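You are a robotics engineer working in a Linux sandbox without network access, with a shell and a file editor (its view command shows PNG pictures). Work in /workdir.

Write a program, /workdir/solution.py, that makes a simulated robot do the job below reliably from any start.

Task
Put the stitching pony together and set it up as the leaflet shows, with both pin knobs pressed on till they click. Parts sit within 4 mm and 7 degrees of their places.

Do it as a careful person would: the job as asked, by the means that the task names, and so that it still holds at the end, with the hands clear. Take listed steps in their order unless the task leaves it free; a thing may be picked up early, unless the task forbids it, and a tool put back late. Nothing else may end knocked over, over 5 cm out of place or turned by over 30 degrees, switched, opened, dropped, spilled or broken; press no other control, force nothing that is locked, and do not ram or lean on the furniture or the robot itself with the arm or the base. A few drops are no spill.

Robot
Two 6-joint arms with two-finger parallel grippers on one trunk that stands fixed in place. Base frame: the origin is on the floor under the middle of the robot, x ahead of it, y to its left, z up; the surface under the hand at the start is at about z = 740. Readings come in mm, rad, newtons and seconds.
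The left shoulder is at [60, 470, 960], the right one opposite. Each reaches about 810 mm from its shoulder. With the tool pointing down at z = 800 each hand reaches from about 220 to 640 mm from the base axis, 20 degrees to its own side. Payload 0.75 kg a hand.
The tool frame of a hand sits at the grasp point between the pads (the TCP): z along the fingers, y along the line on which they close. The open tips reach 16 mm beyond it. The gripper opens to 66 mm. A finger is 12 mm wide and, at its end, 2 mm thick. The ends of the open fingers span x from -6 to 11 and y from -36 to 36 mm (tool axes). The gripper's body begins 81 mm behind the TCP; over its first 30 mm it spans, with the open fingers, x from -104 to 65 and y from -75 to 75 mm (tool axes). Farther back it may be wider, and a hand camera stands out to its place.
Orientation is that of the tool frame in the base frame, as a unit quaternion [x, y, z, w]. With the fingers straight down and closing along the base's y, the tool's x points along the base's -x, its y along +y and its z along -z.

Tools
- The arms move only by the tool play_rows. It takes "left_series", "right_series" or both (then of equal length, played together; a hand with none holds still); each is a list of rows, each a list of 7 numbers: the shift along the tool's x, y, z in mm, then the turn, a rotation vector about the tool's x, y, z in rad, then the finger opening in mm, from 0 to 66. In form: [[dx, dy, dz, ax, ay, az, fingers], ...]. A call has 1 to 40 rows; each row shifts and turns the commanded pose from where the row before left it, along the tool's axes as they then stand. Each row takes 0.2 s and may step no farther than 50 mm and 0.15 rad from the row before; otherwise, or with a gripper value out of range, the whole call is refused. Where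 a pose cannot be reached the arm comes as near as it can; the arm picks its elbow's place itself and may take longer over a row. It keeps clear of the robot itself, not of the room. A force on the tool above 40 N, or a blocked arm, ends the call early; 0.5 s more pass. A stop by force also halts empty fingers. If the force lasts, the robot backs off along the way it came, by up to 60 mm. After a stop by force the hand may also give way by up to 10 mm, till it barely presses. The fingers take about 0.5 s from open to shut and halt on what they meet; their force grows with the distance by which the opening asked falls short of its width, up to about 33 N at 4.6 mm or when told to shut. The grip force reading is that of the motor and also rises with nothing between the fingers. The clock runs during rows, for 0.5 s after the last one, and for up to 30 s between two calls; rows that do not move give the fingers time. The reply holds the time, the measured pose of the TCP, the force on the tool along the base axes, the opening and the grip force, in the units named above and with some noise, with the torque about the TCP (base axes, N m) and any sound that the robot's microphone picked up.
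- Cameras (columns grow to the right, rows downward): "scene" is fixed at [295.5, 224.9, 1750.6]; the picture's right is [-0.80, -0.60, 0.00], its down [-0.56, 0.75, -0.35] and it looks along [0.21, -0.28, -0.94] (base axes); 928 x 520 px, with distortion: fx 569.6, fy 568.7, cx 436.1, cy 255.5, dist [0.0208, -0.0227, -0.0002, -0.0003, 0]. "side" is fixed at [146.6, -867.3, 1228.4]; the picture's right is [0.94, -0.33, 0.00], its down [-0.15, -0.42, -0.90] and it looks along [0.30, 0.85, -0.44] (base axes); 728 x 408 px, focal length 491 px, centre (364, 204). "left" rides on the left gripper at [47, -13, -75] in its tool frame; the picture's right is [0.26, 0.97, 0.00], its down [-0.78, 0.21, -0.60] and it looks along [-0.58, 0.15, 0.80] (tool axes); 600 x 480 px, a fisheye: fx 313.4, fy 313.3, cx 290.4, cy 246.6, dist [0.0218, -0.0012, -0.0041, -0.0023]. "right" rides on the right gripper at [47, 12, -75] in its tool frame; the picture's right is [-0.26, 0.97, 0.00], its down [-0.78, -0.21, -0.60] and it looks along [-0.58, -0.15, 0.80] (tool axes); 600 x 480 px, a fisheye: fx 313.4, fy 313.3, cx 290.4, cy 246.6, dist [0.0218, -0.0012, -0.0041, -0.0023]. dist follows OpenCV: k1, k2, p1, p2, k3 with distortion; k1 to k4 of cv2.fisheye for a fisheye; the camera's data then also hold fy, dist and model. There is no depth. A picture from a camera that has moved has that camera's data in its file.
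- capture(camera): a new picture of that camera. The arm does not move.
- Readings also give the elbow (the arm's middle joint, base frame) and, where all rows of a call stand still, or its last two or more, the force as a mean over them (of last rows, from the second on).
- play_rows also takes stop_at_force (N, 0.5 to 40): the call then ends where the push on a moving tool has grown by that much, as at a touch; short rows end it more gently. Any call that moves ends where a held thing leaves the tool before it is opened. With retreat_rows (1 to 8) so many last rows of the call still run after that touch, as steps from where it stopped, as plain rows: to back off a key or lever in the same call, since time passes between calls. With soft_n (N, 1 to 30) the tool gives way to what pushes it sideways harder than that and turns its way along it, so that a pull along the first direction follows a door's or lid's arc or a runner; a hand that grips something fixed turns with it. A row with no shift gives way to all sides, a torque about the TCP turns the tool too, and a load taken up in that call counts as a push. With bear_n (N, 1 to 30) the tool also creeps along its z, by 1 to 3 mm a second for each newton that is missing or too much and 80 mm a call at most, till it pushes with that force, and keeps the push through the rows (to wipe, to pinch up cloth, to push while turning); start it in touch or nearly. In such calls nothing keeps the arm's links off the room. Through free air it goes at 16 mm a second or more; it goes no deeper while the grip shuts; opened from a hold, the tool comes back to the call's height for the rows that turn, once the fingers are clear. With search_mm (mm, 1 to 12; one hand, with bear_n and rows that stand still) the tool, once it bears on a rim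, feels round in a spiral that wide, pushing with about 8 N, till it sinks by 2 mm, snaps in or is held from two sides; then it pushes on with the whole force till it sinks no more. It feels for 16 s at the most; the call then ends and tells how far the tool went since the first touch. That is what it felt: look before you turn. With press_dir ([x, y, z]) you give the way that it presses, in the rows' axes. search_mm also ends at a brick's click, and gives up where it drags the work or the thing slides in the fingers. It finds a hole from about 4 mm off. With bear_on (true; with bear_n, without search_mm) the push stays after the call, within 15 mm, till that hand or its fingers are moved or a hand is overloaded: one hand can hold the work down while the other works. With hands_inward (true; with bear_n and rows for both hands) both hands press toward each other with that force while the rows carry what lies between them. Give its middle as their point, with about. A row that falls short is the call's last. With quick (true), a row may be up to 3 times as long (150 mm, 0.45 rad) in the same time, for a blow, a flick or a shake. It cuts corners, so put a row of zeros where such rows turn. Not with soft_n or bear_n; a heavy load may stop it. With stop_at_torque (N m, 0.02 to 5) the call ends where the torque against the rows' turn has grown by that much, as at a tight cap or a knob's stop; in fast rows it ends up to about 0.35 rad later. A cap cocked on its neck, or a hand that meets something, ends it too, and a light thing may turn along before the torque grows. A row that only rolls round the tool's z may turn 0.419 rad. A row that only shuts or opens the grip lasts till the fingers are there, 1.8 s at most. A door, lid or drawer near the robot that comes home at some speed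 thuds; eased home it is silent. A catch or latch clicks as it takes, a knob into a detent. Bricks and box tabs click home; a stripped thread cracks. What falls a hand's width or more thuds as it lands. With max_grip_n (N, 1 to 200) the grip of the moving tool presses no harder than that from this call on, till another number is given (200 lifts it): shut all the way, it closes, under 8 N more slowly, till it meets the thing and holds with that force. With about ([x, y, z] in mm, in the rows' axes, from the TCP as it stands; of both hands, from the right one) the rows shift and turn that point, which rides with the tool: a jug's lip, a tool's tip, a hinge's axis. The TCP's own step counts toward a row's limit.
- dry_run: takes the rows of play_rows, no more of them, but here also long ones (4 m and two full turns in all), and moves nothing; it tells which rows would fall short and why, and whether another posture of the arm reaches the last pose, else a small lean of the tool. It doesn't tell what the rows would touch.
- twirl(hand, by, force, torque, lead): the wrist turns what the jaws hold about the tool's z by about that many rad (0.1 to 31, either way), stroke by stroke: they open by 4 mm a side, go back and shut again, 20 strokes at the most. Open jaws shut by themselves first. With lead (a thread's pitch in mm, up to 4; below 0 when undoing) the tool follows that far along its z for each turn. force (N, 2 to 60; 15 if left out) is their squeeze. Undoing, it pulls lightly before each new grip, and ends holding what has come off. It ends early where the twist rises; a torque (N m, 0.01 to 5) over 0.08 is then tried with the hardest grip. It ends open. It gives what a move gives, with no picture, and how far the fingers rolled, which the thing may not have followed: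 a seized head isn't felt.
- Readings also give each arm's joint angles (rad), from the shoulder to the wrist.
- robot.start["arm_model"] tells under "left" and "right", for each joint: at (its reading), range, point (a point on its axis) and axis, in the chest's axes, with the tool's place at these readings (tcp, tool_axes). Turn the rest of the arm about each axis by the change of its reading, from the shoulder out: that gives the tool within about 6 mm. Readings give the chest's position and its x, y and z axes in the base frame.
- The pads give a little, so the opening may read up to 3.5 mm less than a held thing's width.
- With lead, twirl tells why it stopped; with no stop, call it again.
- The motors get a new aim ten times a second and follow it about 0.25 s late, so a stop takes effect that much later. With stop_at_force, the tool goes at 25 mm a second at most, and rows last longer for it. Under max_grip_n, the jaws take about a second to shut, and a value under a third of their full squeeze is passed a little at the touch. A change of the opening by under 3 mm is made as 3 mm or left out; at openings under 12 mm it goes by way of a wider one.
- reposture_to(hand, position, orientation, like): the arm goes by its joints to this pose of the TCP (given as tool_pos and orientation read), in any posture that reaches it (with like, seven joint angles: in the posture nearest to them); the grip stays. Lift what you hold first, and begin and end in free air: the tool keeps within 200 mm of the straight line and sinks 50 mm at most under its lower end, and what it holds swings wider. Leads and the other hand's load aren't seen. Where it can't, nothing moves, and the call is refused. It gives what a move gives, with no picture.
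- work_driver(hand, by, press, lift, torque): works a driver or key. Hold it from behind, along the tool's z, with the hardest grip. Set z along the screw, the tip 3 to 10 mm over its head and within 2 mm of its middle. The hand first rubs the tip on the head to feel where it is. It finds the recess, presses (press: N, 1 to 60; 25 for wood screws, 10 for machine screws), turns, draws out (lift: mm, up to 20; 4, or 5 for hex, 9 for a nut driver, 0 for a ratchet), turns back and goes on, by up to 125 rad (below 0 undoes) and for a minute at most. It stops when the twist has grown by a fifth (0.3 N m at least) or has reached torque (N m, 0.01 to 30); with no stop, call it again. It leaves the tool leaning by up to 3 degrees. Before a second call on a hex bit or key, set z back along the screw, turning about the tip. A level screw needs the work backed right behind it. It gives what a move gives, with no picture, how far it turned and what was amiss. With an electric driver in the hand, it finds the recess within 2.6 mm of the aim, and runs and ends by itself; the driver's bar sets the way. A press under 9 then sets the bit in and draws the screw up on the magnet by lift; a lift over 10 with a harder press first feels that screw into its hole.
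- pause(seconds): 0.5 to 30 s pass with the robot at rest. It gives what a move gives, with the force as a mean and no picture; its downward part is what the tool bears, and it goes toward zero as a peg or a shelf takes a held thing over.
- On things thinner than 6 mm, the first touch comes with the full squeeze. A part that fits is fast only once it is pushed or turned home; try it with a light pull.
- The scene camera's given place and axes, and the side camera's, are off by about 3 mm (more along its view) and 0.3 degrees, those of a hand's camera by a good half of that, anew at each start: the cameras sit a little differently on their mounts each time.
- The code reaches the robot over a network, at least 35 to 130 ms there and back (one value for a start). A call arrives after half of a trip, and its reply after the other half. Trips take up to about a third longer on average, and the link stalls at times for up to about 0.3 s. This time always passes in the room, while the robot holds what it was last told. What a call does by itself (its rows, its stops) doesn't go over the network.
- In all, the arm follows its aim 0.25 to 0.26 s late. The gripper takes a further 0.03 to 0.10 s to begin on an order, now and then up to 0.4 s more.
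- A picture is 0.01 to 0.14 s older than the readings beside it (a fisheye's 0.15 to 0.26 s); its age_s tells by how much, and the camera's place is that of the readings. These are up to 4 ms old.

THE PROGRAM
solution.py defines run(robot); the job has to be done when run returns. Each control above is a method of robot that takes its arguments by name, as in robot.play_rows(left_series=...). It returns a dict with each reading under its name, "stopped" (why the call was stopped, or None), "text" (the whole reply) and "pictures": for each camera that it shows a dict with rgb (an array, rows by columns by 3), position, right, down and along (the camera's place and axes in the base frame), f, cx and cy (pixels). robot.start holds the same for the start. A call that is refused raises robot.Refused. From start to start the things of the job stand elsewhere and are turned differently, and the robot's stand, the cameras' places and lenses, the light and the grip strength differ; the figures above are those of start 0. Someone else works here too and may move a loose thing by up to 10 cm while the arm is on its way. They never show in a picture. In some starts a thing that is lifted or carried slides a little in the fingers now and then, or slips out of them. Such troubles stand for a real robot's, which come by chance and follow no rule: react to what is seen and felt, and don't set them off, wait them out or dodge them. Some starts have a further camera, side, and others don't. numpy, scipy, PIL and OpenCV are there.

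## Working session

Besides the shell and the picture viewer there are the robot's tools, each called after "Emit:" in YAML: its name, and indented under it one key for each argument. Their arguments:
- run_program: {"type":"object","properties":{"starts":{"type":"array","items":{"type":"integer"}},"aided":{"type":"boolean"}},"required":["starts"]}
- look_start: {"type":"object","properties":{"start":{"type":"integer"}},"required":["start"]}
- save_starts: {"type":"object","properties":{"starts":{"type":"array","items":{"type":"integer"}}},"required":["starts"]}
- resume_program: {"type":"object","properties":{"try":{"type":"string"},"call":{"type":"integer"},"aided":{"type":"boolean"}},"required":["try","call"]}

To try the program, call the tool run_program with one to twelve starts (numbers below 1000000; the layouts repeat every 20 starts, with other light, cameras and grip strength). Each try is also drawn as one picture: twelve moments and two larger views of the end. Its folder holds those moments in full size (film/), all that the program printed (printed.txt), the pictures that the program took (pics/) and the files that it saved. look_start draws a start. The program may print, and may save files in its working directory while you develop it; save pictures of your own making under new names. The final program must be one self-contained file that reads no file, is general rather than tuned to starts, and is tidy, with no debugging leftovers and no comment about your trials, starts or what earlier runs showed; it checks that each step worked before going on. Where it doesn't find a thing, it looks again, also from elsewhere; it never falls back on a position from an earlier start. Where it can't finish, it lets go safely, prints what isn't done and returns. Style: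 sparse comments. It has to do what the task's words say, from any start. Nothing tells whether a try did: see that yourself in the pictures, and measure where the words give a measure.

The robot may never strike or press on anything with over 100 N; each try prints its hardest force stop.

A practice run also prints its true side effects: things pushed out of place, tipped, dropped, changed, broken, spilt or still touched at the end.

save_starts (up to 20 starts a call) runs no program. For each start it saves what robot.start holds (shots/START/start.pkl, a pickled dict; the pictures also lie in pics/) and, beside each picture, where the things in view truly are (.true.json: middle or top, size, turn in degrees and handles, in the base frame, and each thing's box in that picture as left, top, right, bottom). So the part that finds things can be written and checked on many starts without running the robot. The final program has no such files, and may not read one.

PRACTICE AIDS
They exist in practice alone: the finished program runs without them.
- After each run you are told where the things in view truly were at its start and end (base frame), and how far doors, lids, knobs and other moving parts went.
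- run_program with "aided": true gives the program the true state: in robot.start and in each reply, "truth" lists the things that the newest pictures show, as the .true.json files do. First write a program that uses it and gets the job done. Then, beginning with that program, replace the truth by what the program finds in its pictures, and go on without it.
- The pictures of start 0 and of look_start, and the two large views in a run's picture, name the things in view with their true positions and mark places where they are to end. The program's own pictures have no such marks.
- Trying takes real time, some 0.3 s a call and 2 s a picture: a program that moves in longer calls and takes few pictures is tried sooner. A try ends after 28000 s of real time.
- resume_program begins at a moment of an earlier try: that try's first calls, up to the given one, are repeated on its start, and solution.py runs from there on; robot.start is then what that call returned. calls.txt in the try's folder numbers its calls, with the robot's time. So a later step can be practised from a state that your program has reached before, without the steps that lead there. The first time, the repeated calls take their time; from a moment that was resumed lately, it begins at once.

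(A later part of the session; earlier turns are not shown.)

```bash
cd /workdir; cat src/b_parts.py src/j_route.py
```

```text
# ---------------------------------------------------------------- the kit

WALNUT, BEECH, RED, BLACK, STEEL, CREAM, BLUE, GOLD, ORANGE, YELLOW, GREEN, BENCH = range(12)

# Clouds of (r, b, g) = log of (red/green, blue/green, green) against the bench: mean, spread, slopes r:g, b:g, b:r.
COLOURS = {
    WALNUT: [((.32, -.23, -1.14), (.07, .04, .24), (-.01, .00, -.88)),
             ((.27, -.15, -.53), (.04, .03, .13), (-.10, -.01, -.84))],
    BEECH: [((.27, -.37, -.50), (.05, .05, .25), (-.05, -.02, -1.11)),
            ((.22, -.30, .07), (.03, .04, .10), (-.07, .02, -.68)),
            ((.12, -.26, .09), (.07, .04, .09), (-.02, .00, -.31))],
    RED: [((.79, -.12, -1.48), (.12, .04, .19), (-.07, .03, -.23)),
          ((.77, -.08, -.80), (.09, .03, .12), (-.41, .01, -.27))],
    BLACK: [((.05, -.03, -1.44), (.04, .04, .22), (-.07, .02, -.35)),
            ((.02, .01, -.80), (.03, .03, .23), (-.05, .02, -.37))],
    CREAM: [((.00, -.04, .31), (.05, .04, .10), (.10, -.19, -.83))],
    BLUE: [((-.22, .34, -1.15), (.08, .04, .15), (.03, -.09, -.68))],
    GOLD: [((.27, -.91, -.63), (.03, .16, .14), (.06, -.09, -4.04))],
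    ORANGE: [((.62, -.48, -.84), (.07, .06, .18), (.10, -.07, -1.58)),
             ((.49, -.38, -.24), (.10, .09, .13), (-.41, .19, -.77))],
    YELLOW: [((.19, -.64, -.41), (.03, .06, .21), (-.03, -.14, -1.25)),
             ((.06, -.45, .25), (.08, .07, .10), (.00, -.16, -1.40))],
    GREEN: [((-.19, -.19, -.73), (.06, .06, .28), (.07, .06, .49)),
            ((-.21, -.16, -.19), (.04, .03, .09), (.01, .00, .33))],
    BENCH: [((.01, -.01, -.48), (.06, .04, .23), (.06, -.06, -.88)),
            ((.00, .00, -.04), (.02, .02, .11), (.01, -.02, -.19))],
}


def about(middle, width):
    return middle - width / 2, middle + width / 2


def grid(x, y, z):
    return np.array(list(itertools.product(np.atleast_1d(x), np.atleast_1d(y), np.atleast_1d(z))), float)


class Kind:
    """A sort of thing: its shape, the half turns that leave it the same, and pinches as (axis, width, middles)."""

    def __init__(self, name, shape, halves=(), pinches=(), turned=False, leans=False):
        self.name, self.shape, self.pinches, self.turned, self.leans = name, shape, pinches, turned, leans
        self.fixture = not pinches
        turns = [np.eye(3)] + [rot(axis * np.pi) for axis in halves]
        self.alike = np.array([self.about_middle(R) for R in turns])
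        if turned:
            self.alike = np.array([S @ pose(R=rz(a)) for S in self.alike for a in np.arange(24) * np.pi / 12])
        self.mats = np.unique(shape.face_mat)
        self.rests = []
        for T in [pose(-shape.centre * [1, 1, 0])] + shape.rests():
            if all((S[:3, :3] @ T[2, :3]) @ U[2, :3] < .985 for U in self.rests for S in self.alike):
                self.rests.append(T)

    def about_middle(self, R):
        return pose(self.shape.middle - R @ self.shape.middle, R)

    def apart(self, A, B):
        """Distance and angle between two poses, allowing for the symmetries."""
        D = inv(A) @ B @ self.alike
        cosine = D[:, 2, 2] if self.turned else (np.trace(D[:, :3, :3], axis1=1, axis2=2) - 1) / 2
        return norm(apply(A, self.shape.middle) - apply(B, self.shape.middle)), np.arccos(np.clip(cosine.max(), -1, 1))


def jaw_section(*corners):
    return Piece([(x, y, z) for x, z in corners for y in span(43.8)], BEECH)


def bar_handle():
    outline = [(31.5, 16.8)] + [(75.5 + 12 * np.sin(a), 4.8 + 12 * np.cos(a)) for a in np.linspace(0, np.pi / 2, 6)]
    return Piece([(x, side * y, z) for x, y in outline for side in (1, -1) for z in (.1, 13.9)], BEECH)


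def reel(name, thread):
    shape = Shape(cylinder(19, 0, 3, CREAM), cylinder(17.8, 3, 46, thread), cylinder(19, 46, 49, CREAM),
                  cylinder(5.5, 0, 49))
    return Kind(name, shape, [EX], [(EY, 37, grid(0, 0, (24.5, 33))), (EZ, 49, grid(0, 10, 24.5))], turned=True)


BASE = Kind('base', Shape(
    box(320, 110, (1.5, 23.8), WALNUT), box(91.4, 71.7, (23.8, 41.6), WALNUT), box(15.5, 31.5, (28.5, 41.6)),
    *[box(about(x, 17.5), 45.5, (13.5, 41.6)) for x in (-24, 24)],
    *[cylinder(7.6, 7.5, 23.8, at=(-128, y)) for y in (-28, 28)],
    cylinder(9.7, 7.5, 23.8, at=(126, 27)), box(about(126, 35.7), about(-26, 23.7), (16.6, 23.8))))
BASE_BY_MORTISES = Kind('base', BASE.shape, [], [(EX, 30.5, grid(0, (-10, 0, 10), (33, 37)))])
SPACER = Kind('spacer', Shape(
    box(31, 43.8, (12, 81.8), WALNUT), box(13.6, 29.7, (.2, 12), WALNUT), box(31, 22, about(48, 16.1))),
    [EZ], [(EY, 43.8, grid((-7, 0, 7), 0, (30, 48, 68))), (EX, 31, grid(0, (-10, 0, 10), (26, 69)))], leans=True)
JAW = Kind('jaw', Shape(
    jaw_section((-8, .6), (8, .6), (8, 112), (-8, 112)), jaw_section((8, 112), (-8, 112), (9, 142), (19.7, 142)),
    jaw_section((9, 142), (19.7, 142), (9, 167.3), (19.7, 167.3)), box(16, 21.9, about(64, 16))),
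    [], [(EY, 43.8, np.vstack([grid(0, 0, (20, 45, 65, 85, 105)), [(7, 0, 127), (14.3, 0, 150)]])),
         (EX, 16, grid(0, (-12, 0, 12), (20, 42, 86, 102))), (EX, 10.7, grid(14.3, (-12, 0, 12), 155))], leans=True)
COVER = Kind('cover', Shape(box(18, 50.5, (0, 22.6), RED), box(12.6, 45.6, (0, 19.3))),
             [EZ], [(EY, 50.5, np.vstack([grid(0, 0, 12), grid((-4, 0, 4), 0, 17)])),
                    (EX, 18, grid(0, (-14, 0, 14), (12, 18)))])
BAR = Kind('draw bar', Shape(
    bar_handle(), stack([(-87.5, 13.7, about(7, 8.4)), (-80.9, 19.8, (0, 14)), (31.5, 19.8, (0, 14))], BEECH, axis=0),
    box((-63.8, -44.3), 9, (0, 14))),
    [EX], [(EY, 33.6, grid((42, 56, 70), 0, 7)), (EY, 19.8, grid((-25, 0, 20), 0, 7)),
           (EZ, 13.8, grid((45, 72), (-8, 0, 8), 7))])
WASHER = Kind('washer', Shape(box(11.8, 39.6, (0, 33.6), BLACK), box(11.8, 22.4, about(16.8, 16.3))),
              [EX, EY, EZ], [(EY, 39.6, grid((-2, 0), 0, (16.8, 24))), (EX, 11.8, grid(0, (-10, 0, 10), 29)),
                             (EZ, 33.6, grid(0, (0, 10), 16.8))])
WEDGE = Kind('wedge', Shape(box(16.8, 19.6, (30.2, 55.6), WALNUT), stack([(0, 9, 8), (30.2, 17.2, 8)], WALNUT)),
             [EZ], [(EY, 19.6, grid(0, 0, (41, 47))), (EX, 16.8, grid(0, 0, (41, 47)))])
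PIN = Kind('reel pin', Shape(cylinder(7, 0, 16, STEEL), lathe([(16, 4.95), (75.8, 4.95), (77.3, 3.45)], STEEL)),
           [], [(EY, 9.9, grid(0, 0, (36, 50, 64)))], turned=True)
BLUE_REEL, GOLD_REEL = reel('blue reel', BLUE), reel('gold reel', GOLD)
KNOB = Kind('knob', Shape(lathe([(0, 10.45), (12.7, 10.45), (16.4, 8.3), (18, 2)], BLACK), cylinder(5.2, 0, 11)),
            [], [(EY, 20.9, grid(0, 0, (8, 11)))], turned=True)
NEEDLE_CASE = Kind('needle case', Shape(lathe([(0, 8.9), (59.8, 8.9), (62, 7.5)], ORANGE)),
                   [], [(EY, 17.8, grid(0, 0, (34, 48)))], turned=True)
WAX = Kind('beeswax', Shape(box(33.5, 21.5, (0, 23.4), YELLOW)),
           [EX, EY, EZ], [(EY, 21.5, grid(0, 0, (12, 17))), (EX, 33.5, grid(0, 0, (12, 17))),
                          (EZ, 23.4, grid(0, (0, 5), 11.7))])
RACK = Kind('rack', Shape(box(230, 71.7, (0, 24), GREEN),
                          *[box(about(x, w), 18.3, (7, 24)) for x, w in ((78, 46.3), (0, 46.3), (-78, 32.3))]))
TRAY = Kind('pin tray', Shape(box(190, 52, (0, 24), GREEN), box(about(72, 15.3), 9.7, (7, 24)),
                              *[cylinder(r, 7, 24, at=(x, 0)) for x, r in ((-72, 8), (-26, 8), (22, 10))]))
TRAY_PINS = (pose((-72, 0, 7)), pose((-26, 0, 7)))
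UNKNOWN = Shape(cylinder(90, 0, 120, BLACK), step=8)
LEAFLET = Kind('leaflet', Shape(stack([(3, (0, 4), 420), (263, (147, 151), 420)], CREAM), step=4))


class Seat:
    """Where a part goes in its holder: it comes in over the travel against out, guided by its host, locked by its key."""

    def __init__(self, holder, kind, T, travel, host=None, out=EZ, force=9., straddle=0., shorts=()):
        self.holder, self.kind, self.T, self.travel, self.host, self.out = holder, kind, T, travel, host, unit(out)
        self.force, self.straddle, self.shorts, self.upright = force, straddle, shorts, self.out[2] > .9
        self.thing, self.key, self.settled, self.clicked, self.troubles, self.mends = None, None, None, kind is not KNOB, 0, 0
        self.deep = max(travel / 2, travel - 12) if self.upright and kind is not WEDGE else travel - 3.5

    @property
    def locked(self):
        return self.clicked if self.kind is KNOB else self.key is not None and self.key.settled is not None

    @property
    def outward(self):
        return self.holder.pose[:3, :3] @ self.out

    @property
    def guide(self):
        return self.host.thing if self.host and self.host.thing else self.holder

    def place(self, s=0.):
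        """The part's pose in the room when it still has s to go."""
        T = shifted(self.T, self.out * s)
        return self.guide.pose @ (T if self.guide is self.holder else inv(self.host.T) @ T)

    def gauge(self, T):
        """How far a part at T has to go, how far it is off to the side, and by what angle."""
        d = apply(T, self.kind.shape.middle) - apply(self.place(), self.kind.shape.middle)
        return d @ self.outward, norm(np.cross(d, self.outward)), self.kind.apart(self.place(), T)[1]


def leaflet_steps(base):
    seat = functools.partial(Seat, base)
    spacer = seat(SPACER, pose((0, 0, 29.6)), 12)
    jaws = [seat(JAW, pose((-24, 0, 13.6)), 28), seat(JAW, pose((24, 0, 13.6), rz(np.pi)), 28)]
    covers = [seat(COVER, jaw.T @ pose((14.4, 0, 148.2)), 20, jaw) for jaw in jaws]
    bar = seat(BAR, pose((.8, 0, 70)), 119, out=EX, force=3, shorts=(20, 45, 70))
    washer = seat(WASHER, pose((-38.2, 0, 60.2)), 55, bar, -EX, 6, 31, (15, 30))
    wedge = seat(WEDGE, pose((-54, 0, 53.6)), 30, bar, (-.05, 0, 1), 27)
    pins = [seat(PIN, pose((-128, y, 8)), 16) for y in (28, -28)]
    reels = [seat(kind, pin.T @ pose(EZ * 16.3), 61, pin, straddle=22) for kind, pin in zip((BLUE_REEL, GOLD_REEL), pins)]
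    knobs = [seat(KNOB, pin.T @ pose(EZ * 67.6), 10, pin) for pin in pins]
    for locked, key in zip([spacer, *jaws, bar, washer, *pins, *reels], [bar] * 3 + [wedge] * 2 + reels + knobs):
        locked.key = key
    return [[spacer], jaws, covers, [bar], [washer], [wedge], pins, reels, knobs,
            [seat(NEEDLE_CASE, pose((126, 27, 7.5)), 16.5), seat(WAX, pose((126, -26, 16.6)), 7.5)]]


def rack_seats(rack):
    return [Seat(rack, JAW, pose((x, 0, 6.4), rz(a * DEG)), 17) for x in (0, 78) for a in (90, -90)]
# ---------------------------------------------------------------- ways, viewpoints and touches

def retreats(limb, q):
    """Postures near q with the hand drawn back or raised, the nearest first."""
    T = limb.tool_at(q)
    inward = unit((limb.origin - T[:3, 3]) * [1, 1, 0])
    return [limb.posture(shifted(T, EZ * up + inward * pull - T[:3, 2] * back)) for up, pull, back in (
        (0, 0, 45), (50, 0, 0), (30, 0, 80), (120, 0, 0), (110, 80, 0), (200, 60, 0), (230, 160, 0))]


def way_out(clearance, limb, q):
    """Postures from q on along the straight way that soonest gives a hemmed-in hand some room."""
    if clearance(q[None], 9)[0] > 8:
        return q[None]
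    T, steps = limb.tool_at(q), np.arange(0, 80, 8.)
    ways = np.r_[[-T[:3, 2]], unit(np.delete(grid((-1, 0, 1), (-1, 0, 1), (-1, 0, 1)), 13, 0))]
    Q = limb.posture(poses(T[:3, 3] + ways[:, None] * steps[:, None], np.tile(T[:3, :3], (27, len(steps), 1, 1))))
    gap = np.full(Q.shape[:2], -np.inf)
    gap[:, 0] = clearance(q[None], 13)[0]
    for k in range(1, len(steps)):
        going = (gap[:, k - 1] > gap[0, 0] - 1) & (gap[:, k - 1] < 12) & (slack(Q[:, k]) > min(slack(q), 0) - .01)
        going &= np.abs(Q[:, k] - Q[:, k - 1]).max(1) < .3
        if going.any():
            gap[going, k] = clearance(Q[going, k], 13)
    way, last = np.unravel_index(np.argmax(gap - np.cumsum((1 - gap / 13) ** 2 + .2, 1)), gap.shape)
    return Q[way, :last + 1]


def route(clearance, limb, a, b, margin):
    """The corners of a way from posture a to posture b that keeps a margin of clearance, or as much as its ends have."""
    def marks(Q):
        cross = np.c_[100 * np.array([EY, -EY, EX, -EX]), np.ones(4)]
        return (limb.tool_at(Q)[:, :3] @ cross.T).reshape(len(Q), -1) / 2

    def clear(u, v):
        Q = np.linspace(u, v, int(norm(np.diff(marks(np.linspace(u, v, 9)), axis=0)).sum() / 14) + 3)[1:-1]
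        gone = norm(marks(Q)[:, None] - marks(ends))
        need = np.minimum((spare + .2 * np.maximum(gone - 2 * (24 - margin), np.minimum(gone, 5))).min(1), margin)
        return all((clearance(Q[k::3], margin) >= need[k::3] - 1e-6).all() for k in range(min(3, len(Q))))

    ends = np.array([a, b])
    spare = clearance(ends, margin) - 2
    if clear(a, b):
        return [b]
    raised = np.array(retreats(limb, a) + retreats(limb, b) + [PARK[limb.hand]])
    pairs = raised[RNG.integers(len(raised), size=(2, 40))]
    mixed = pairs[0] + (pairs[1] - pairs[0]) * RNG.uniform(size=(40, 6)) + RNG.normal(size=(40, 6)) * .1
    nodes = np.vstack([raised, mixed])
    nodes = nodes[slack(nodes) > 0]
    nodes = np.vstack([ends, nodes[clearance(nodes, margin) >= np.minimum(spare.min() + 4, margin) - 1e-6]])
    length, tested = norm((nodes[:, None] - nodes) * [3, 3, 2, 1, 1, .7]) + .25, set()
    for _ in range(120):
        before = dijkstra(length, indices=0, return_predecessors=True)[1]
        if before[1] < 0:
            break
        path = [1]
        while path[0]:
            path.insert(0, before[path[0]])
        for i, j in zip(path, path[1:]):
            if (i, j) not in tested and not clear(nodes[i], nodes[j]):
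                length[i, j] = length[j, i] = 0
                break
            tested.add((i, j))
        else:
            return list(nodes[path[1:]])
    return None


def vantages(room, limb, watched, blockers, across=None, near=None, far=1.):
    """Postures, best first, from which a hand's camera sees the watched points, if it can at right angles to across."""
    target = watched.mean(0)
    spots = grid(np.array([170, 230, 310]) * far, np.arange(24) * np.pi / 12, np.array([12, 25, 40, 60]) * DEG)
    ways = (spin(2, spots[:, 1]) @ spin(1, -spots[:, 2]))[:, :, 0]
    eyes = target + ways * spots[:, :1]
    Q = limb.posture(limb.gazes(target, eyes, np.arange(12) * np.pi / 6))
    cost = .5 * strain(Q) + .15 * norm(Q - (limb.joints.q if near is None else near)) + (spots[:, :1] / 250) ** 2
    cost += 0 if across is None else 4 * (ways @ across)[:, None] ** 2
    for k in np.flatnonzero(np.isfinite(cost).any(1)):
        cost[k] += 6 * (cast(blockers, eyes[k], unit(watched - eyes[k]))[0] < norm(watched - eyes[k])).mean()
    order = np.argsort(cost, axis=None)[:np.isfinite(cost).sum()]
    for first in range(0, len(order), 40):
        some = Q.reshape(-1, 6)[order[first:first + 40]]
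        yield from some[room.arm_gap(limb, some, OPEN, 30) > 28]


def efforts(room, limb, Ts, shifts, opening, cost, count):
    """Adds to the cost of tool poses that of moving through the shifts; only so many of the best are kept."""
    Q = np.array([limb.posture(poses(Ts[:, :3, 3] + shift, Ts[:, :3, :3])) for shift in shifts])
    cost = cost + strain(Q, -.005).max(0) + 2 * norm(Q[0] - Q[-1])
    best = np.argsort(cost)[:min(np.isfinite(cost).sum(), count)]
    gap = np.zeros(len(Ts))
    if len(best):
        gap[best] = np.min([room.arm_gap(limb, q[best], opening, 8) for q in Q], 0)
    return np.where(gap > 1, cost + (8 - gap) ** 2 / 14, np.inf)


def hand_gap(thing, Ts, opening):
    return np.min([gaps(shape, Us, thing.shape, thing.pose, 8) for shape, Us in finger_poses(Ts, opening) + [(PALM, Ts)]], 0)


def random_turns(count):
    return Rotation.from_quat(RNG.normal(size=(count, 4))).as_matrix()


def touches(thing, room, limb, spot, way, opening, travel):
    """The best tool pose, and its cost, in which the fingertips press on a spot of a thing and can follow it."""
    R = random_turns(12000)
    R = R[(R[:, :, 2] @ way > .15) & (R[:, 2, 2] < .1)][:2500]
    if opening:
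        y = unit(np.cross(way, np.cross(R[:, :, 1], way)))
        x = unit(np.cross(y, R[:, :, 2]))
        R = np.stack([x, y, np.cross(x, y)], -1)
    for aside, a, b in itertools.product((np.eye(3) - np.outer(way, way)) * 2.8, (1, -1), (1, -1)):
        R = R[thing.shape.distance(apply(inv(thing.pose), spot + a * aside + b * R[:, :, 1] * opening / 2 + 3 * way)) < 0]
    if not len(R):
        return None, np.inf
    Ts = poses(spot - (R @ tip_corner(way @ R)[:, :, None])[..., 0], R)
    cost = efforts(room, limb, Ts, np.outer([-16, 0, travel], way), opening, 1.5 * (1 - R[:, :, 2] @ way) ** 2, 150)
    able = np.flatnonzero(np.isfinite(cost))
    gap = hand_gap(thing, pose(-5 * way) @ Ts[able], opening)
    cost[able] += np.where(gap > 1.7, np.maximum(4 - gap, 0) ** 2 / 2, np.inf)
    return Ts[cost.argmin()], cost.min()


def tip_corner(way):
    """The point of the fingertips that leads in a direction given in the tool's axes."""
    return TIP + EX * 5.15 * np.clip(10 * way[..., :1], -1, 1)


def nudges(thing, room, limb, count=4000):
    """Ways to move a thing over the table with the fingers at its side: tool poses, shifts, costs, and its end poses."""
    shape, T = thing.shape, thing.pose
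    spots, ways = apply(T, shape.face), -shape.face_normal @ T[:3, :3].T * [1, 1, 0]
    spots[:, 2] = np.maximum(spots[:, 2] - 8, TABLE + 4)
    fit = norm(ways) > .8
    for aside in (-6, 6):
        fit &= shape.distance(apply(inv(T), spots + 5 * ways + aside * np.cross(EZ, ways) + EZ * 6)) < 0
    k = RNG.choice(np.flatnonzero(fit), count) if fit.any() else np.zeros(0, int)
    spots, noise = spots[k], RNG.normal(size=(3, len(k), 3))
    ways = unit(ways[k] + noise[0] * [.25, .25, 0])
    z = unit(noise[1] * .4 + unit(thing.middle - limb.origin) - EZ)
    y = unit(np.cross(z, ways * RNG.choice([1, -1], (len(k), 1))) + noise[2] * .2)
    x = unit(np.cross(y, z))
    R = np.stack([x, np.cross(z, x), z], -1)
    Ts = poses(spots - R @ TIP, R)
    fit = np.flatnonzero((z[:, 2] < -.4) & (slack(limb.posture(poses(Ts[:, :3, 3] - 12 * ways, R))) > 0))[:900]
    Ts, spots, ways = Ts[fit], spots[fit], ways[fit]
    shifts = ways * RNG.uniform(20, 75, (len(fit), 1))
    hook, close = np.zeros(len(Ts)), np.arange(len(Ts))
    for _ in range(7):
        close = close[hand_gap(thing, Ts[close], NUDGE_OPENING) < 0]
        Ts[close, :3, 3] -= 4 * ways[close]
        hook[close] += 4
    cost = np.where(hook < 26, (hook / 18) ** 2, np.inf)
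    ends, middle = np.tile(T, (len(Ts), 1, 1)), apply(T, shape.centre)
    lever, gyration = spots - middle, np.mean(norm((apply(T, shape.face) - middle)[:, :2])) ** 2
    for _ in range(5):
        turn = spin(2, np.cross(lever, shifts)[:, 2] / 5 / (gyration + norm(lever[:, :2]) ** 2))
        ends = poses(spots + shifts / 5 - (turn @ spots[:, :, None])[..., 0], turn) @ ends
        spots, lever = spots + shifts / 5, (turn @ lever[:, :, None])[..., 0]
        able = np.flatnonzero(np.isfinite(cost))
        cost[able[~keeps_clear(thing, room, ends[able])]] = np.inf
    cost = efforts(room, limb, Ts, [-7 * ways, 0, shifts / 2, shifts], NUDGE_OPENING, cost, 400)
    return [a[np.isfinite(cost)] for a in (Ts, shifts, cost, ends)]


def keeps_clear(thing, room, Ts):
    """Whether a thing, moved over the table to each of the poses, is clear of the others or no nearer to them than now."""
    gap = room.gap(thing.shape, pose(EZ * 6) @ np.r_[thing.pose[None], Ts], 5)
    return gap[1:] > gap[0] - 1
```

```bash
cd /workdir; cat src/h_arm.py src/k_look.py; cat dev/build.py dev/wrap.py dev/ed.py dev/t13.py
```

```text
# ---------------------------------------------------------------- moving the arms

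class Trouble(Exception):
    """A step did not go as planned."""


def softness(q):
    """How far gravity draws each joint from its aim, and how far friction lets it trail."""
    _, fore, tool = links(q)
    outward = np.stack([np.cos(q[..., 0]), np.sin(q[..., 0]), 0 * q[..., 0]], -1)
    elbow, arm, hand = ((v * outward).sum(-1) for v in (fore[..., :3, 3], fore[..., :3, 2], tool[..., :3, 2]))
    shoulder_load, elbow_load = .0012 * elbow + .195 * arm + .035 * hand, .195 * arm + .035 * hand
    roll_load = .2 * np.cross(tool[..., :3, 2], fore[..., :3, 2])[..., 2]
    pitch_load = .2 * (fore[..., :3, :3] @ spin(2, q[..., 3]) @ spin(1, q[..., 4]))[..., 2, 0] * -1
    none = 0 * elbow
    sag = np.stack([none, 48 * shoulder_load, 40 * elbow_load, 50 * roll_load, 27 * pitch_load + 1.5, none], -1)
    drag = np.abs(np.stack([none, 25 * shoulder_load, 20 * elbow_load, none, none, none], -1)) + [2.2, 4, 4, 3, 3.3, 2.8]
    return sag / 1000, drag / 1000


class Arm:
    def __init__(self, rig, hand):
        self.rig, self.hand, self.limb = rig, hand, rig.scene.limbs[hand]
        self.sign = np.array([-1, 1, 1, -1, 1, -1]) if hand == 'left' else np.ones(6)
        self.opening, self.told, self.aim, self.held, self.hold, self.goal = OPEN, OPEN, None, None, 0., None
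        self.pushing, self.way, self.learnt = None, np.zeros(6), np.zeros((2, 6))

    @property
    def q(self):
        return self.limb.joints.q

    @property
    def tool(self):
        return self.limb.tool.pose

    def read(self, reply):
        """The angle readings are coarse; the tool's position reading sharpens them."""
        q = np.delete(reply[self.hand + '_joint angles'], 2) * self.sign
        T = pose(reply[self.hand + '_tool_pos'] - self.limb.origin,
                 Rotation.from_quat(reply[self.hand + '_orientation']).as_matrix())
        weight = np.repeat([1 / .05, 1 / .0008], 3)
        A = tool_jacobian(q) * weight[:, None]
        q = q + np.linalg.solve(A.T @ A + np.eye(6) / .0006 ** 2, A.T @ (between(links(q)[2], T) * weight))
        self.limb.read(q, reply[self.hand + '_gripper_width'])
        self.force = np.array(reply[self.hand + '_contact_force'])

    def holds(self):
        return self.held and self.limb.width > self.hold * .6 - 1

    def lag(self, q, way):
        sag, drag = softness(q)
        return sag - way * drag + (1 - way) / 2 * self.learnt[0] + (1 + way) / 2 * self.learnt[1]

    def learn(self, moved, rate):
        miss = self.q - self.aim - self.lag(self.q, self.way)
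        for row, side in zip(self.learnt, (self.way < -.9, self.way > .9)):
            row[:] = np.clip(row + rate * miss * (moved & side), -.01, .01)

    def synchronise(self):
        """Makes the commanded pose a known one again."""
        self.aim, self.way = self.q - self.lag(self.q, 0.), np.zeros(6)
        T = links(self.aim)[2]
        try:
            self.rig.take(self.rig.robot.reposture_to(
                hand=self.hand, position=(T[:3, 3] + self.limb.origin).tolist(),
                orientation=Rotation.from_matrix(T[:3, :3]).as_quat().tolist(),
                like=np.insert(self.aim * self.sign, 2, 0).tolist()))
        except self.rig.robot.Refused:
            pass

    def play(self, aims, still=0):
        """One row for each of the aims, or more where they lie far apart."""
        fine = [self.aim] * (1 + (self.opening != self.told))
        self.told = self.opening
        for aim in aims:
            d = between(*links([fine[-1], aim])[2])
            fine += list(np.linspace(fine[-1], aim, int(max(norm(d[:3]) / 46, norm(d[3:]) / .14)) + 2)[1:])
        fine += fine[-1:] * still
        for first in range(0, len(fine) - 1, 40):
            Ts = links(fine[first:first + 41])[2]
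            rows = [[*between(A, B).tolist(), float(self.opening)] for A, B in zip(Ts, Ts[1:])]
            reply = self.rig.take(self.rig.robot.play_rows(**{self.hand + '_series': rows}))
            self.aim, self.rig.stirred = fine[first:first + 41][-1], still < 2
            if reply['stopped'] or 'out of reach' in reply['text']:
                self.synchronise()
                raise Trouble(reply['stopped'] or 'the %s arm was held back' % self.hand)

    def grip(self, opening):
        self.opening = opening
        self.play([], 1)
        self.rig.stirred = False

    def follow(self, postures, still=0):
        """Passes through the postures, aiming beyond each by what gravity and friction will take."""
        ways = []
        for step in np.diff([self.q, *postures], axis=0):
            self.way = np.clip(self.way + step / .002, -1, 1)
            ways.append(self.way)
        self.play(postures - self.lag(np.array(postures), np.array(ways)), still)

    def travel(self, corners, pace=1., still=2):
        """Along straight lines in joint space, easing in and out."""
        corners = np.array([self.q, *corners])
        fine = np.vstack([np.linspace(a, b, 30, endpoint=False) for a, b in zip(corners, corners[1:])] + [corners[-1]])
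        Ts = links(fine)[2]
        turn = np.arccos(np.clip(((Ts[1:, :3, :3] * Ts[:-1, :3, :3]).sum((1, 2)) - 1) / 2, -1, 1))
        effort = np.max([norm(np.diff(Ts[:, :3, 3], axis=0)) / 42, turn / .13, np.abs(np.diff(fine, axis=0)).max(1) / .2], 0)
        way = np.r_[0, np.cumsum(effort + 1e-9)] / pace
        count = int(np.ceil(way[-1] + 1.6))
        speed = np.minimum(np.minimum(np.arange(1, count + 1), np.arange(count, 0, -1) - .4) / 1.8, 1)
        marks = np.cumsum(speed) / speed.sum() * way[-1]
        self.follow(np.array([np.interp(marks, way, column) for column in fine.T]).T, still)
        self.learn(np.abs(corners[-1] - corners[-2]) > .03, .3)
        note('travel', self.hand, 'miss', (self.q - corners[-1]) * 1000)

    def posture(self, T):
        """The joints for a tool pose, by way of what the pictures have told about the arm as it stands."""
        return self.limb.posture(T @ inv(self.limb.tool.T))

    def glide(self, T, stride=8., still=0):
        """Moves the tool along a straight line."""
        d = between(self.tool, T)
        count = int(max(norm(d[:3]), 150 * norm(d[3:])) / stride) + 1
        postures = np.array([self.posture(blend(self.tool, T, (k + 1) / count)) for k in range(count)])
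        if slack(postures).min() < -.06 or np.abs(np.diff([self.q, *postures], axis=0)).max() > .5:
            raise Trouble('the %s arm does not reach' % self.hand)
        self.follow(postures, still)

    def press(self, T, point, force):
        """Leans with a force on what a point of the tool touches when the tool is at T."""
        q, f = self.posture(T), T[:3, :3].T @ force
        torque = tool_jacobian(q).T @ np.r_[f, np.cross(point, f)]
        self.way = np.clip(torque / 500, -1, 1)
        self.play(np.linspace(self.aim, q - self.lag(q, self.way) + COMPLIANCE * torque, 4)[1:], 1)

    def feel(self, way):
        """Feels round for the hole on whose rim the held part bears."""
        ahead = between(*links([self.q, self.posture(shifted(self.tool, 5 * way))])[2])[:3]
        self.rig.take(self.rig.robot.play_rows(**{self.hand + '_series': [[0.] * 6 + [float(self.opening)]] * 4},
                                               bear_n=2, search_mm=4, press_dir=unit(ahead).tolist()))
        self.synchronise()
        if not self.holds():
            raise Trouble('the part has slipped out')

    def miss(self, T, point):
        """How far a point of the tool is from where it would be at T."""
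        return apply(self.tool, point) - apply(T, point)

    def settle(self, T, point=TIP, within=.6, axis=None, tries=6):
        """Edges the tool to T until a point of it is there; along the axis, less care is needed."""
        for k in range(tries + 1):
            miss = self.miss(T, point)
            if axis is not None:
                miss = miss - .6 * axis * (axis @ miss)
            note('  settle', k, self.miss(T, point), angle(inv(T) @ self.tool) / DEG, (self.q - self.posture(T)) * 1000)
            if k == tries or norm(miss) < within + .06 * k and angle(inv(T) @ self.tool) < 1.2 * DEG:
                return norm(miss)
            q = self.posture(T)
            gap = q - self.q
            move = np.abs(gap) > np.where(gap * self.way > 0, .0005, [.0008, .0008, .001, .004, .002, .008])
            self.way = np.where(move, np.sign(gap), self.way)
            self.play([np.where(move, q - self.lag(q, self.way), self.aim)])
            self.learn(move, .6)


class Rig:
    """The robot, with the estimate of the scene that its readings and pictures feed."""

    def __init__(self, robot):
        self.robot, start = robot, robot.start
        chest = np.round(start['chest position'])
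        self.scene = Scene({hand: chest + start['arm_model'][hand]['point'][1] for hand in HANDS})
        self.arms = {hand: Arm(self, hand) for hand in HANDS}
        self.fixed_cameras = [name for name in start['pictures'] if name not in HANDS]
        self.clicked, self.stirred = False, False
        self.take(start)

    def take(self, reply):
        for arm in self.arms.values():
            arm.read(reply)
        return self.listen(reply)

    def listen(self, reply):
        self.clicked |= bool(re.search('heard:.*(snap|click)', reply.get('text') or ''))
        return reply

    def shoot(self, name):
        if self.stirred:
            self.stirred = False
            self.take(self.robot.pause(seconds=.5))
        return Shot(self.scene, name, self.listen(self.robot.capture(camera=name))['pictures'][name])

    def other(self, arm):
        return self.arms[HANDS[arm.hand == HANDS[0]]]
# ---------------------------------------------------------------- getting about and looking

TOUR = [((390, 130, 1070), (480, 0), -40), ((320, 120, 1050), (340, 40), 0), ((400, 340, 1060), (430, 300), -90),
        ((520, 230, 1070), (630, 110), 20), ((520, 430, 1040), (500, 170), -120), ((280, 340, 1020), (500, 150), -20)]


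class Watcher(Rig):
    def room(self, arm, extra=()):
        return Room(self.scene, [arm.held], self.other(arm).limb.solids() + list(extra))

    def go(self, arm, q):
        """Takes an arm to a posture by a clear way, straight and slowly where it is tight; False if there is none."""
        room, limb, load = self.room(arm), arm.limb, arm.held

        def clearance(Q, limit):
            gap = room.arm_gap(limb, Q, limb.width if load else arm.opening, limit)
            if load:
                gap = np.minimum(gap, room.gap(load.shape, limb.tool_at(Q) @ load.T, limit, [(PLATFORM, pose())]))
            return gap
        if slack(q) < -.04:
            return False
        out, back = (way_out(clearance, limb, end) for end in (arm.q, q))
        for margin in (24, 12, 5):
            corners = route(clearance, limb, out[-1], back[-1], margin)
            if corners:
                note('  way', arm.hand, len(out), margin, len(corners), len(back))
                if len(out) > 1:
                    arm.follow(out[1:])
                arm.travel(corners, (.7 if load else 1) * (.6 if margin < 20 else 1))
                if len(back) > 1:
                    arm.follow(back[-2::-1], 2)
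                return True
        return False

    def spread(self, arm, opening):
        """Sets the empty fingers to an opening, after drawing back as far as that needs."""
        if abs(opening - arm.opening) > 1:
            Q, room = np.array([arm.q] + retreats(arm.limb, arm.q)), self.room(arm)
            gap = np.min([room.arm_gap(arm.limb, Q, width, 9) for width in np.linspace(arm.opening, opening, 5)], 0)
            if gap[0] < 7 and not any(self.go(arm, q) for q in Q[gap >= 7]):
                raise Trouble('no room to move the %s fingers' % arm.hand)
            arm.opening = opening

    def reach(self, arm, T):
        if not self.go(arm, arm.posture(T)):
            if not self.other(arm).pushing:
                self.park(self.other(arm))
            if not self.go(arm, arm.posture(T)):
                raise Trouble('no clear way for the %s arm' % arm.hand)

    def park(self, *arms):
        for arm in arms or list(self.arms.values()) * 2:
            if np.abs(arm.q - PARK[arm.hand]).max() > .1:
                self.go(arm, PARK[arm.hand])

    def tour(self, raised=0.):
        """Pictures of the whole table, from the fixed cameras and from both hands."""
        self.park()
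        shots = [self.shoot(name) for name in self.fixed_cameras]
        for arm in (arm for arm in self.arms.values() if not arm.held):
            side = np.array([1, 1 if arm.hand == 'left' else -1, 1])
            self.spread(arm, OPEN)
            for eye, target, heading in TOUR:
                Ts = arm.limb.gazes(np.r_[target, TABLE] * side, eye * side + EZ * raised, np.arange(36) * np.pi / 18)[0]
                Q = arm.limb.posture(Ts)
                q = Q[np.argmax(-Ts[:, :3, 0] @ (rz(heading * DEG)[:, 0] * side) - 10 * (slack(Q) < 0))]
                if self.room(arm).arm_gap(arm.limb, q[None], OPEN, 25)[0] > 20 and self.go(arm, q):
                    shots.append(self.shoot(arm.hand))
            self.park(arm)
        return shots

    def survey(self):
        for arm in sorted(self.arms.values(), key=lambda arm: -arm.tool[2, 3]):
            arm.synchronise()
            arm.travel([arm.posture(shifted(arm.tool, EZ * max(0, 1010 - arm.tool[2, 3]))), PARK[arm.hand]])
        for raised in (0, 30, 60):
            shots = self.tour(raised)
            if self.scene.calibrate(shots):
                self.scene.chart(shots)
                return True
        return False

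    def look(self, name, things, shot=None, sure=()):
        """Takes a picture and follows the things in it; gives those that were seen."""
        shot, seen = shot or self.shoot(name), []
        for thing in dict.fromkeys(things):
            note(before := thing.pose)
            fit = self.scene.track(shot, thing, thing.mishaps()[:1 if thing in sure else None])
            note('    look', name, thing.kind.name, fit and (fit.good, np.trace(np.atleast_2d(fit.extra)[:3, :3]) ** .5, fit.share, int(fit.points), fit.surprise), between(before, thing.pose) * np.repeat([1, 1 / DEG], 3))
            seen += [thing] if fit and fit.good else []
            if thing is self.scene.base and fit and fit.points > 40 and fit.share < .22:
                thing.lose()
                raise Trouble('the base has moved')
        note(shot)
        return seen

    def watch(self, cameras, things):
        """Follows things with several cameras; what one has seen, the next only refines."""
        seen = []
        for name in cameras:
            seen += self.look(name, things, sure=seen)
        return seen

    def peer(self, arm, watched, things=(), keep_off=(), **wishes):
        """Brings an empty hand to where its camera sees the watched points; False if it can't."""
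        if arm.held:
            return False
        self.spread(arm, OPEN)
        blockers = self.scene.bodies(things) + self.other(arm).limb.solids()
        places = vantages(self.room(arm, keep_off), arm.limb, watched, blockers, **wishes)
        return any(self.go(arm, q) for q in itertools.islice(places, 4))

    def nearest(self, spot):
        return sorted(self.arms.values(), key=lambda arm: norm(arm.limb.origin - spot))

    def examine(self, thing, arm=None, near=None, views=1):
        """Has a hand look at a thing from nearby, from other sides if need be; None if that shows nothing sure."""
        arm, sight, seen, marks = arm or self.nearest(thing.middle)[0], None, 0, []
        self.park(self.other(arm))
        for _ in range(views + 1):
            if seen < views and self.peer(arm, apply(thing.pose, thing.shape.face[:16]), [thing], across=sight, near=near):
                shot = self.shoot(arm.hand)
                seen += thing in self.look(arm.hand, [self.scene.base, thing.parent or thing, thing], shot)
                marks.append(self.scene.presence(shot, thing))
                sight = unit(thing.middle - shot.pose[:3, 3])
        return True if seen else False if np.isfinite(marks).any() and np.nanmax(marks) < .4 else None

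    def confirm(self, thing, arm=None, **wishes):
        """Examines a thing, and gives it up for lost if it isn't seen; one in its seat only if it is clearly gone."""
        there = self.examine(thing, arm, **wishes)
        if there is False or not (there or thing.seat or thing.searches):
            thing.lose()
        return thing.found

    def glance(self):
        """Checks in the fixed pictures that things are still where they were."""
        shots = [self.shoot(name) for name in self.fixed_cameras]
        for thing in [self.scene.base, self.scene.rack, self.scene.tray] + self.scene.parts:
            marks = [self.scene.presence(shot, thing) for shot in shots if thing.found]
            if np.isfinite(marks).any() and np.nanmax(marks) < .3 and not thing.doubted:
                note('MISSING', thing.kind.name, marks)
                thing.doubted = True
                if thing.kind.fixture:
                    thing.lose()
                    return self.find_again(thing)
                self.confirm(thing)

    def find_again(self, thing):
        """Searches for a thing round where it last was, and then all over the table."""
        scene, last = self.scene, thing.middle
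        self.park()
        shots = [self.shoot(name) for name in self.fixed_cameras]
        hint = scene.seek(thing, shots, last, 140, True, .3) or scene.seek(thing, shots, anyhow=True, enough=.45)
        spot, thing.found, sight = thing.middle if hint else np.r_[last[:2], TABLE + 20], False, None
        note('HINT', thing.kind.name, hint, thing.merit, spot)
        for arm in self.nearest(spot)[:1] * 2 + self.nearest(spot)[1:]:
            self.park(self.other(arm))
            unknown = [(UNKNOWN, pose(np.r_[spot[:2], TABLE]))]
            if self.peer(arm, spot + grid((-25, 25), (-25, 25), 0), keep_off=unknown, across=sight, far=1.3):
                shots.append(self.shoot(arm.hand))
                self.look(arm.hand, [scene.base] * scene.base.found, shots[-1])
                sight = unit(spot - shots[-1].pose[:3, 3])
        thing.found = hint
        if not scene.seek(thing, shots, spot, 140, True, .5):
            note('TOUR', thing.kind.name, thing.merit)
            shots += self.tour(20)
            any(scene.seek(thing, shots, *how) for how in (
                (None, np.inf, False, .62), (last, 140, True, .42), (None, np.inf, True, .55), (last, 220, True, .33),
                (None, np.inf, True, .4)))
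        note('FOUND', thing.kind.name, thing.found, thing.merit, thing.middle, thing.pose[2, :3])
        thing.searches += 1
"""build.py [final] [key=value ...]"""
import glob,sys,json,re
def source(): return '\n\n'.join(open(f).read().rstrip('\n')+'\n' for f in sorted(glob.glob('/workdir/src/[a-z]_*.py')))
if __name__=='__main__':
    s=source()
    if 'final' in sys.argv: s=re.sub(r'(?m)^ *note\(.*\n','',s)
    else:
        s='import os; os.environ["OMP_NUM_THREADS"]=os.environ["OPENBLAS_NUM_THREADS"]="1"\n'+s+''.join(open('/workdir/dev/'+a[4:]).read() for a in sys.argv if a.startswith('exp='))+open('/workdir/dev/wrap.py').read()
        json.dump({k:(int(v) if v.isdigit() else v) for k,v in (a.split('=') for a in sys.argv[1:])},open('/workdir/dev/cfg.json','w'))
    compile(s,'solution.py','exec'); open('/workdir/solution.py','w').write(s)
# ---- dev wrapper
import pickle as _pk, time as _time, json as _json, os as _os, traceback as _tb
np.set_printoptions(suppress=True, precision=2, linewidth=220, floatmode='fixed')
_S = dict(calls=0, pics=0, t=0.)
def _f(x):
    if isinstance(x, (float, np.floating)): return '%.2f' % x
    if isinstance(x, np.ndarray): return '[' + ' '.join('%.1f' % v for v in x.ravel()) + ']'
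    if isinstance(x, (tuple, list)): return '(' + ' '.join(map(_f, x)) + ')'
    return str(x).replace('\n', '|')
_KINDS = {k: v for k, v in globals().items() if isinstance(v, Kind)}
_FIX = {**_KINDS, **{k + '.shape': v.shape for k, v in _KINDS.items()}, 'PALM': PALM, 'UNK': UNKNOWN, 'UL': UPPER_LINK, 'FL': FORE_LINK, 'F1': FINGER_SHADOWS[1], 'F2': FINGER_SHADOWS[-1]}
_FIX.update({'class.' + k: v for k, v in list(globals().items()) if isinstance(v, type) and v.__module__ == Kind.__module__})
class _P(_pk.Pickler):
    ids = {id(v): k for k, v in _FIX.items()}
    def persistent_id(self, o): return 'robot' if isinstance(o, _Robot) else self.ids.get(id(o))
class _U(_pk.Unpickler):
    def persistent_load(self, k): return _S.get('robot') if k == 'robot' else _FIX[k]
def note(*a):
    if isinstance(a[0], np.ndarray): return
    if isinstance(a[0], Shot):
        s = a[0]; s.refresh()
        with open('shots.pkl', 'ab') as f: _P(f).dump(dict(n=s.number, call=_S['calls'], name=s.name, pose=s.pose, bodies=s.world.bodies(), blockers=s.blockers))
        return
    with open('log.txt', 'a') as f: f.write('%d/%d %s\n' % (_S['calls'], _S['pics'], ' '.join(map(_f, a))))
class _Robot:
    def __init__(self, r): self.r, self.start, self.Refused = r, r.start, r.Refused
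    def __getattr__(self, name):
        def call(**k):
            _S['calls'] += 1
            out = getattr(self.r, name)(**k)
            if name == 'capture':
                _S['pics'] += 1
                if 'heard' in (out.get('text') or ''): note('  TEXT capture', out['text'][-200:])
                if _S['pics'] == 1: note('  KEYS', list(out), out.get('text'))
                p = dict(out['pictures'][k['camera']]); ok, buf = cv2.imencode('.png', p.pop('rgb'), [cv2.IMWRITE_PNG_COMPRESSION, 1])
                _os.makedirs('my', exist_ok=True); _pk.dump((p, buf), open('my/%d.pkl' % _S['pics'], 'wb'))
            else:
                _S['t'] = out.get('t', _S['t'])
                odd = [l for l in out['text'].split('\n') if not l.startswith(('t:', 'left_', 'right_', 'chest', 'left joints', 'right joints', 'stopped'))]
                if odd or out['stopped']: note('  TEXT', out['stopped'], odd)
            return out
        return call
_shoot = Rig.shoot
def _shoot2(self, name):
    s = _shoot(self, name); s.number = _S['pics']; return s
Rig.shoot = _shoot2
_advance = Job.advance
def _advance2(self):
    if not any(a.held for a in self.arms.values()):
        with open('snap%d.pkl' % _S['calls'], 'wb') as f: _P(f).dump((self, {k: _S[k] for k in ('calls', 'pics')}))
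    note('== advance', 'cpu', _time.process_time(), 't', _S['t'])
    if _S['calls'] > _CFG.get('calls', 3000): return False
    if _CFG.get('seats') is not None and sum(t.seat is not None for t in self.scene.parts) >= _CFG['seats']: return False
    return _advance(self)
Job.advance = _advance2
_run = run
def run(robot):
    global _CFG, Job
    cv2.setNumThreads(1)
    _CFG = _json.load(open('/workdir/dev/cfg.json'))
    _S['robot'] = robot = _Robot(robot)
    if _CFG.get('resume'):
        job, st = _U(open(_CFG['resume'], 'rb')).load(); _S.update(st)
        [(a.__dict__.setdefault('pushing', None), a.__dict__.setdefault('told', a.opening)) for a in job.arms.values()]; [s.__dict__.update({k: v for k, v in n.__dict__.items() if k not in s.__dict__ or k in ('force', 'out', 'T', 'lean')}) for s, n in zip(job.seats, [x for st in leaflet_steps(None) for x in st])]
        job.take(robot.start); Job = lambda r: job
    import builtins; builtins.print = lambda *a: note('PRINT', *a)
    try: _run(robot)
    except Exception: note('CRASH', _tb.format_exc()[-1500:])
    note('== end', 'cpu', _time.process_time(), 't', _S['t'])
def sub(f,a,b,n=1):
    f='/workdir/src/'+f if not f.startswith('/') else f
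    s=open(f).read(); assert s.count(a)>=1,(f,a); assert n==0 or s.count(a)==1,('many',f,a); open(f,'w').write(s.replace(a,b))
def cut(f,a,b,new):
    f='/workdir/src/'+f
    s=open(f).read(); i=s.index(a); j=s.index(b,i+1) if b else len(s); open(f,'w').write(s[:i]+new+s[j:])
"""offline dry executive: t13.py S..."""
from sv import *
import sys
class Dry(Job):
    def __init__(self,s):
        self.scene=W=world(s); W.things=W.things[:21]; self.steps=leaflet_steps(W.base); self.seats=[x for st in self.steps for x in st]
        self.vetted={}; self.base_stood,self.base_suits=W.base.T,False; self.out=[]; self.surveyed=self.inspected=True; self.arms={h:Arm(self,h) for h in HANDS}
        for h,l in W.limbs.items(): l.read(PARK[h],OPEN)
    def glance(self): pass
    def inspect(self): pass
    def confirm(self,thing,*a,**k): return True
    def fetch(self,th,hop):
        if th is self.scene.base: th.put(hop.end.T); self.out.append(f'DRAG({hop.hand} {(hop.end.T-hop.start.T)[:3,3].round()} {between(hop.start.T,hop.end.T)[5]/DEG:.0f})'); return
        if not hop.end:
            a=self.arms[hop.hand]; a.held,a.hold=th,hop.width; T0=th.T; th.T,th.parent=inv(hop.grasp),a.limb.tool; a.limb.read(a.limb.posture(T0@hop.grasp),OPEN)
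            st=self.refuge(a); a.held=None; a.limb.read(PARK[a.hand],OPEN); th.put(st.T); self.out.append(f'FRAIL({th.kind.name} {hop.start.price():.1f} {th.middle.round()})'); return
        st=hop.end; th.put(st.T); th.T=st.T; final=st.seat and st.seat.holder is self.scene.base
        if final: th.seat,st.seat.thing,st.seat.clicked=st.seat,th,True
        if final and th.kind is WASHER: st.seat.host.snug=False
        self.out.append(th.kind.name[:3]+hop.hand[0].upper()+(f'{hop.cost-HOP:.0f}' if final else 'k' if st.seat else '~')+(f's{st.short}' if st.short else ''))
    def shove(self,seat):
        th,out=seat.thing,seat.outward; left=seat.gauge(th.pose)[0]; room=Room(self.scene,[th])
        c=min(touches(th,room,a.limb,foremost(th,out),-out,seat.straddle,left)[1] for a in self.arms.values())
        self.out.append(f'shove{c:.0f}'); th.T=seat.place(); seat.snug=True
    def nudge(self,arm,th,T,shift,end):
        self.out.append(f'NUDGE({th.kind.name} {shift.round()} {th.kind.apart(end,th.pose)[1]/DEG:.0f})'); th.put(end); th.nudged+=1
    def dry(self):
        for _ in range(70):
            try:
                if not self.advance(): break
            except Trouble as e:
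                self.out.append(f'FAIL({e})'); seat=self.current; th=[p for p in self.scene.parts if not p.seat and p.kind is seat.kind][0]
                th.put(seat.place()); th.seat,seat.thing,seat.clicked=seat,th,True
if __name__=='__main__':
  for s in map(int,sys.argv[1:]):
    job=Dry(s); t=time.time(); job.dry(); print(s,round(time.time()-t),' '.join(job.out),flush=True)
```

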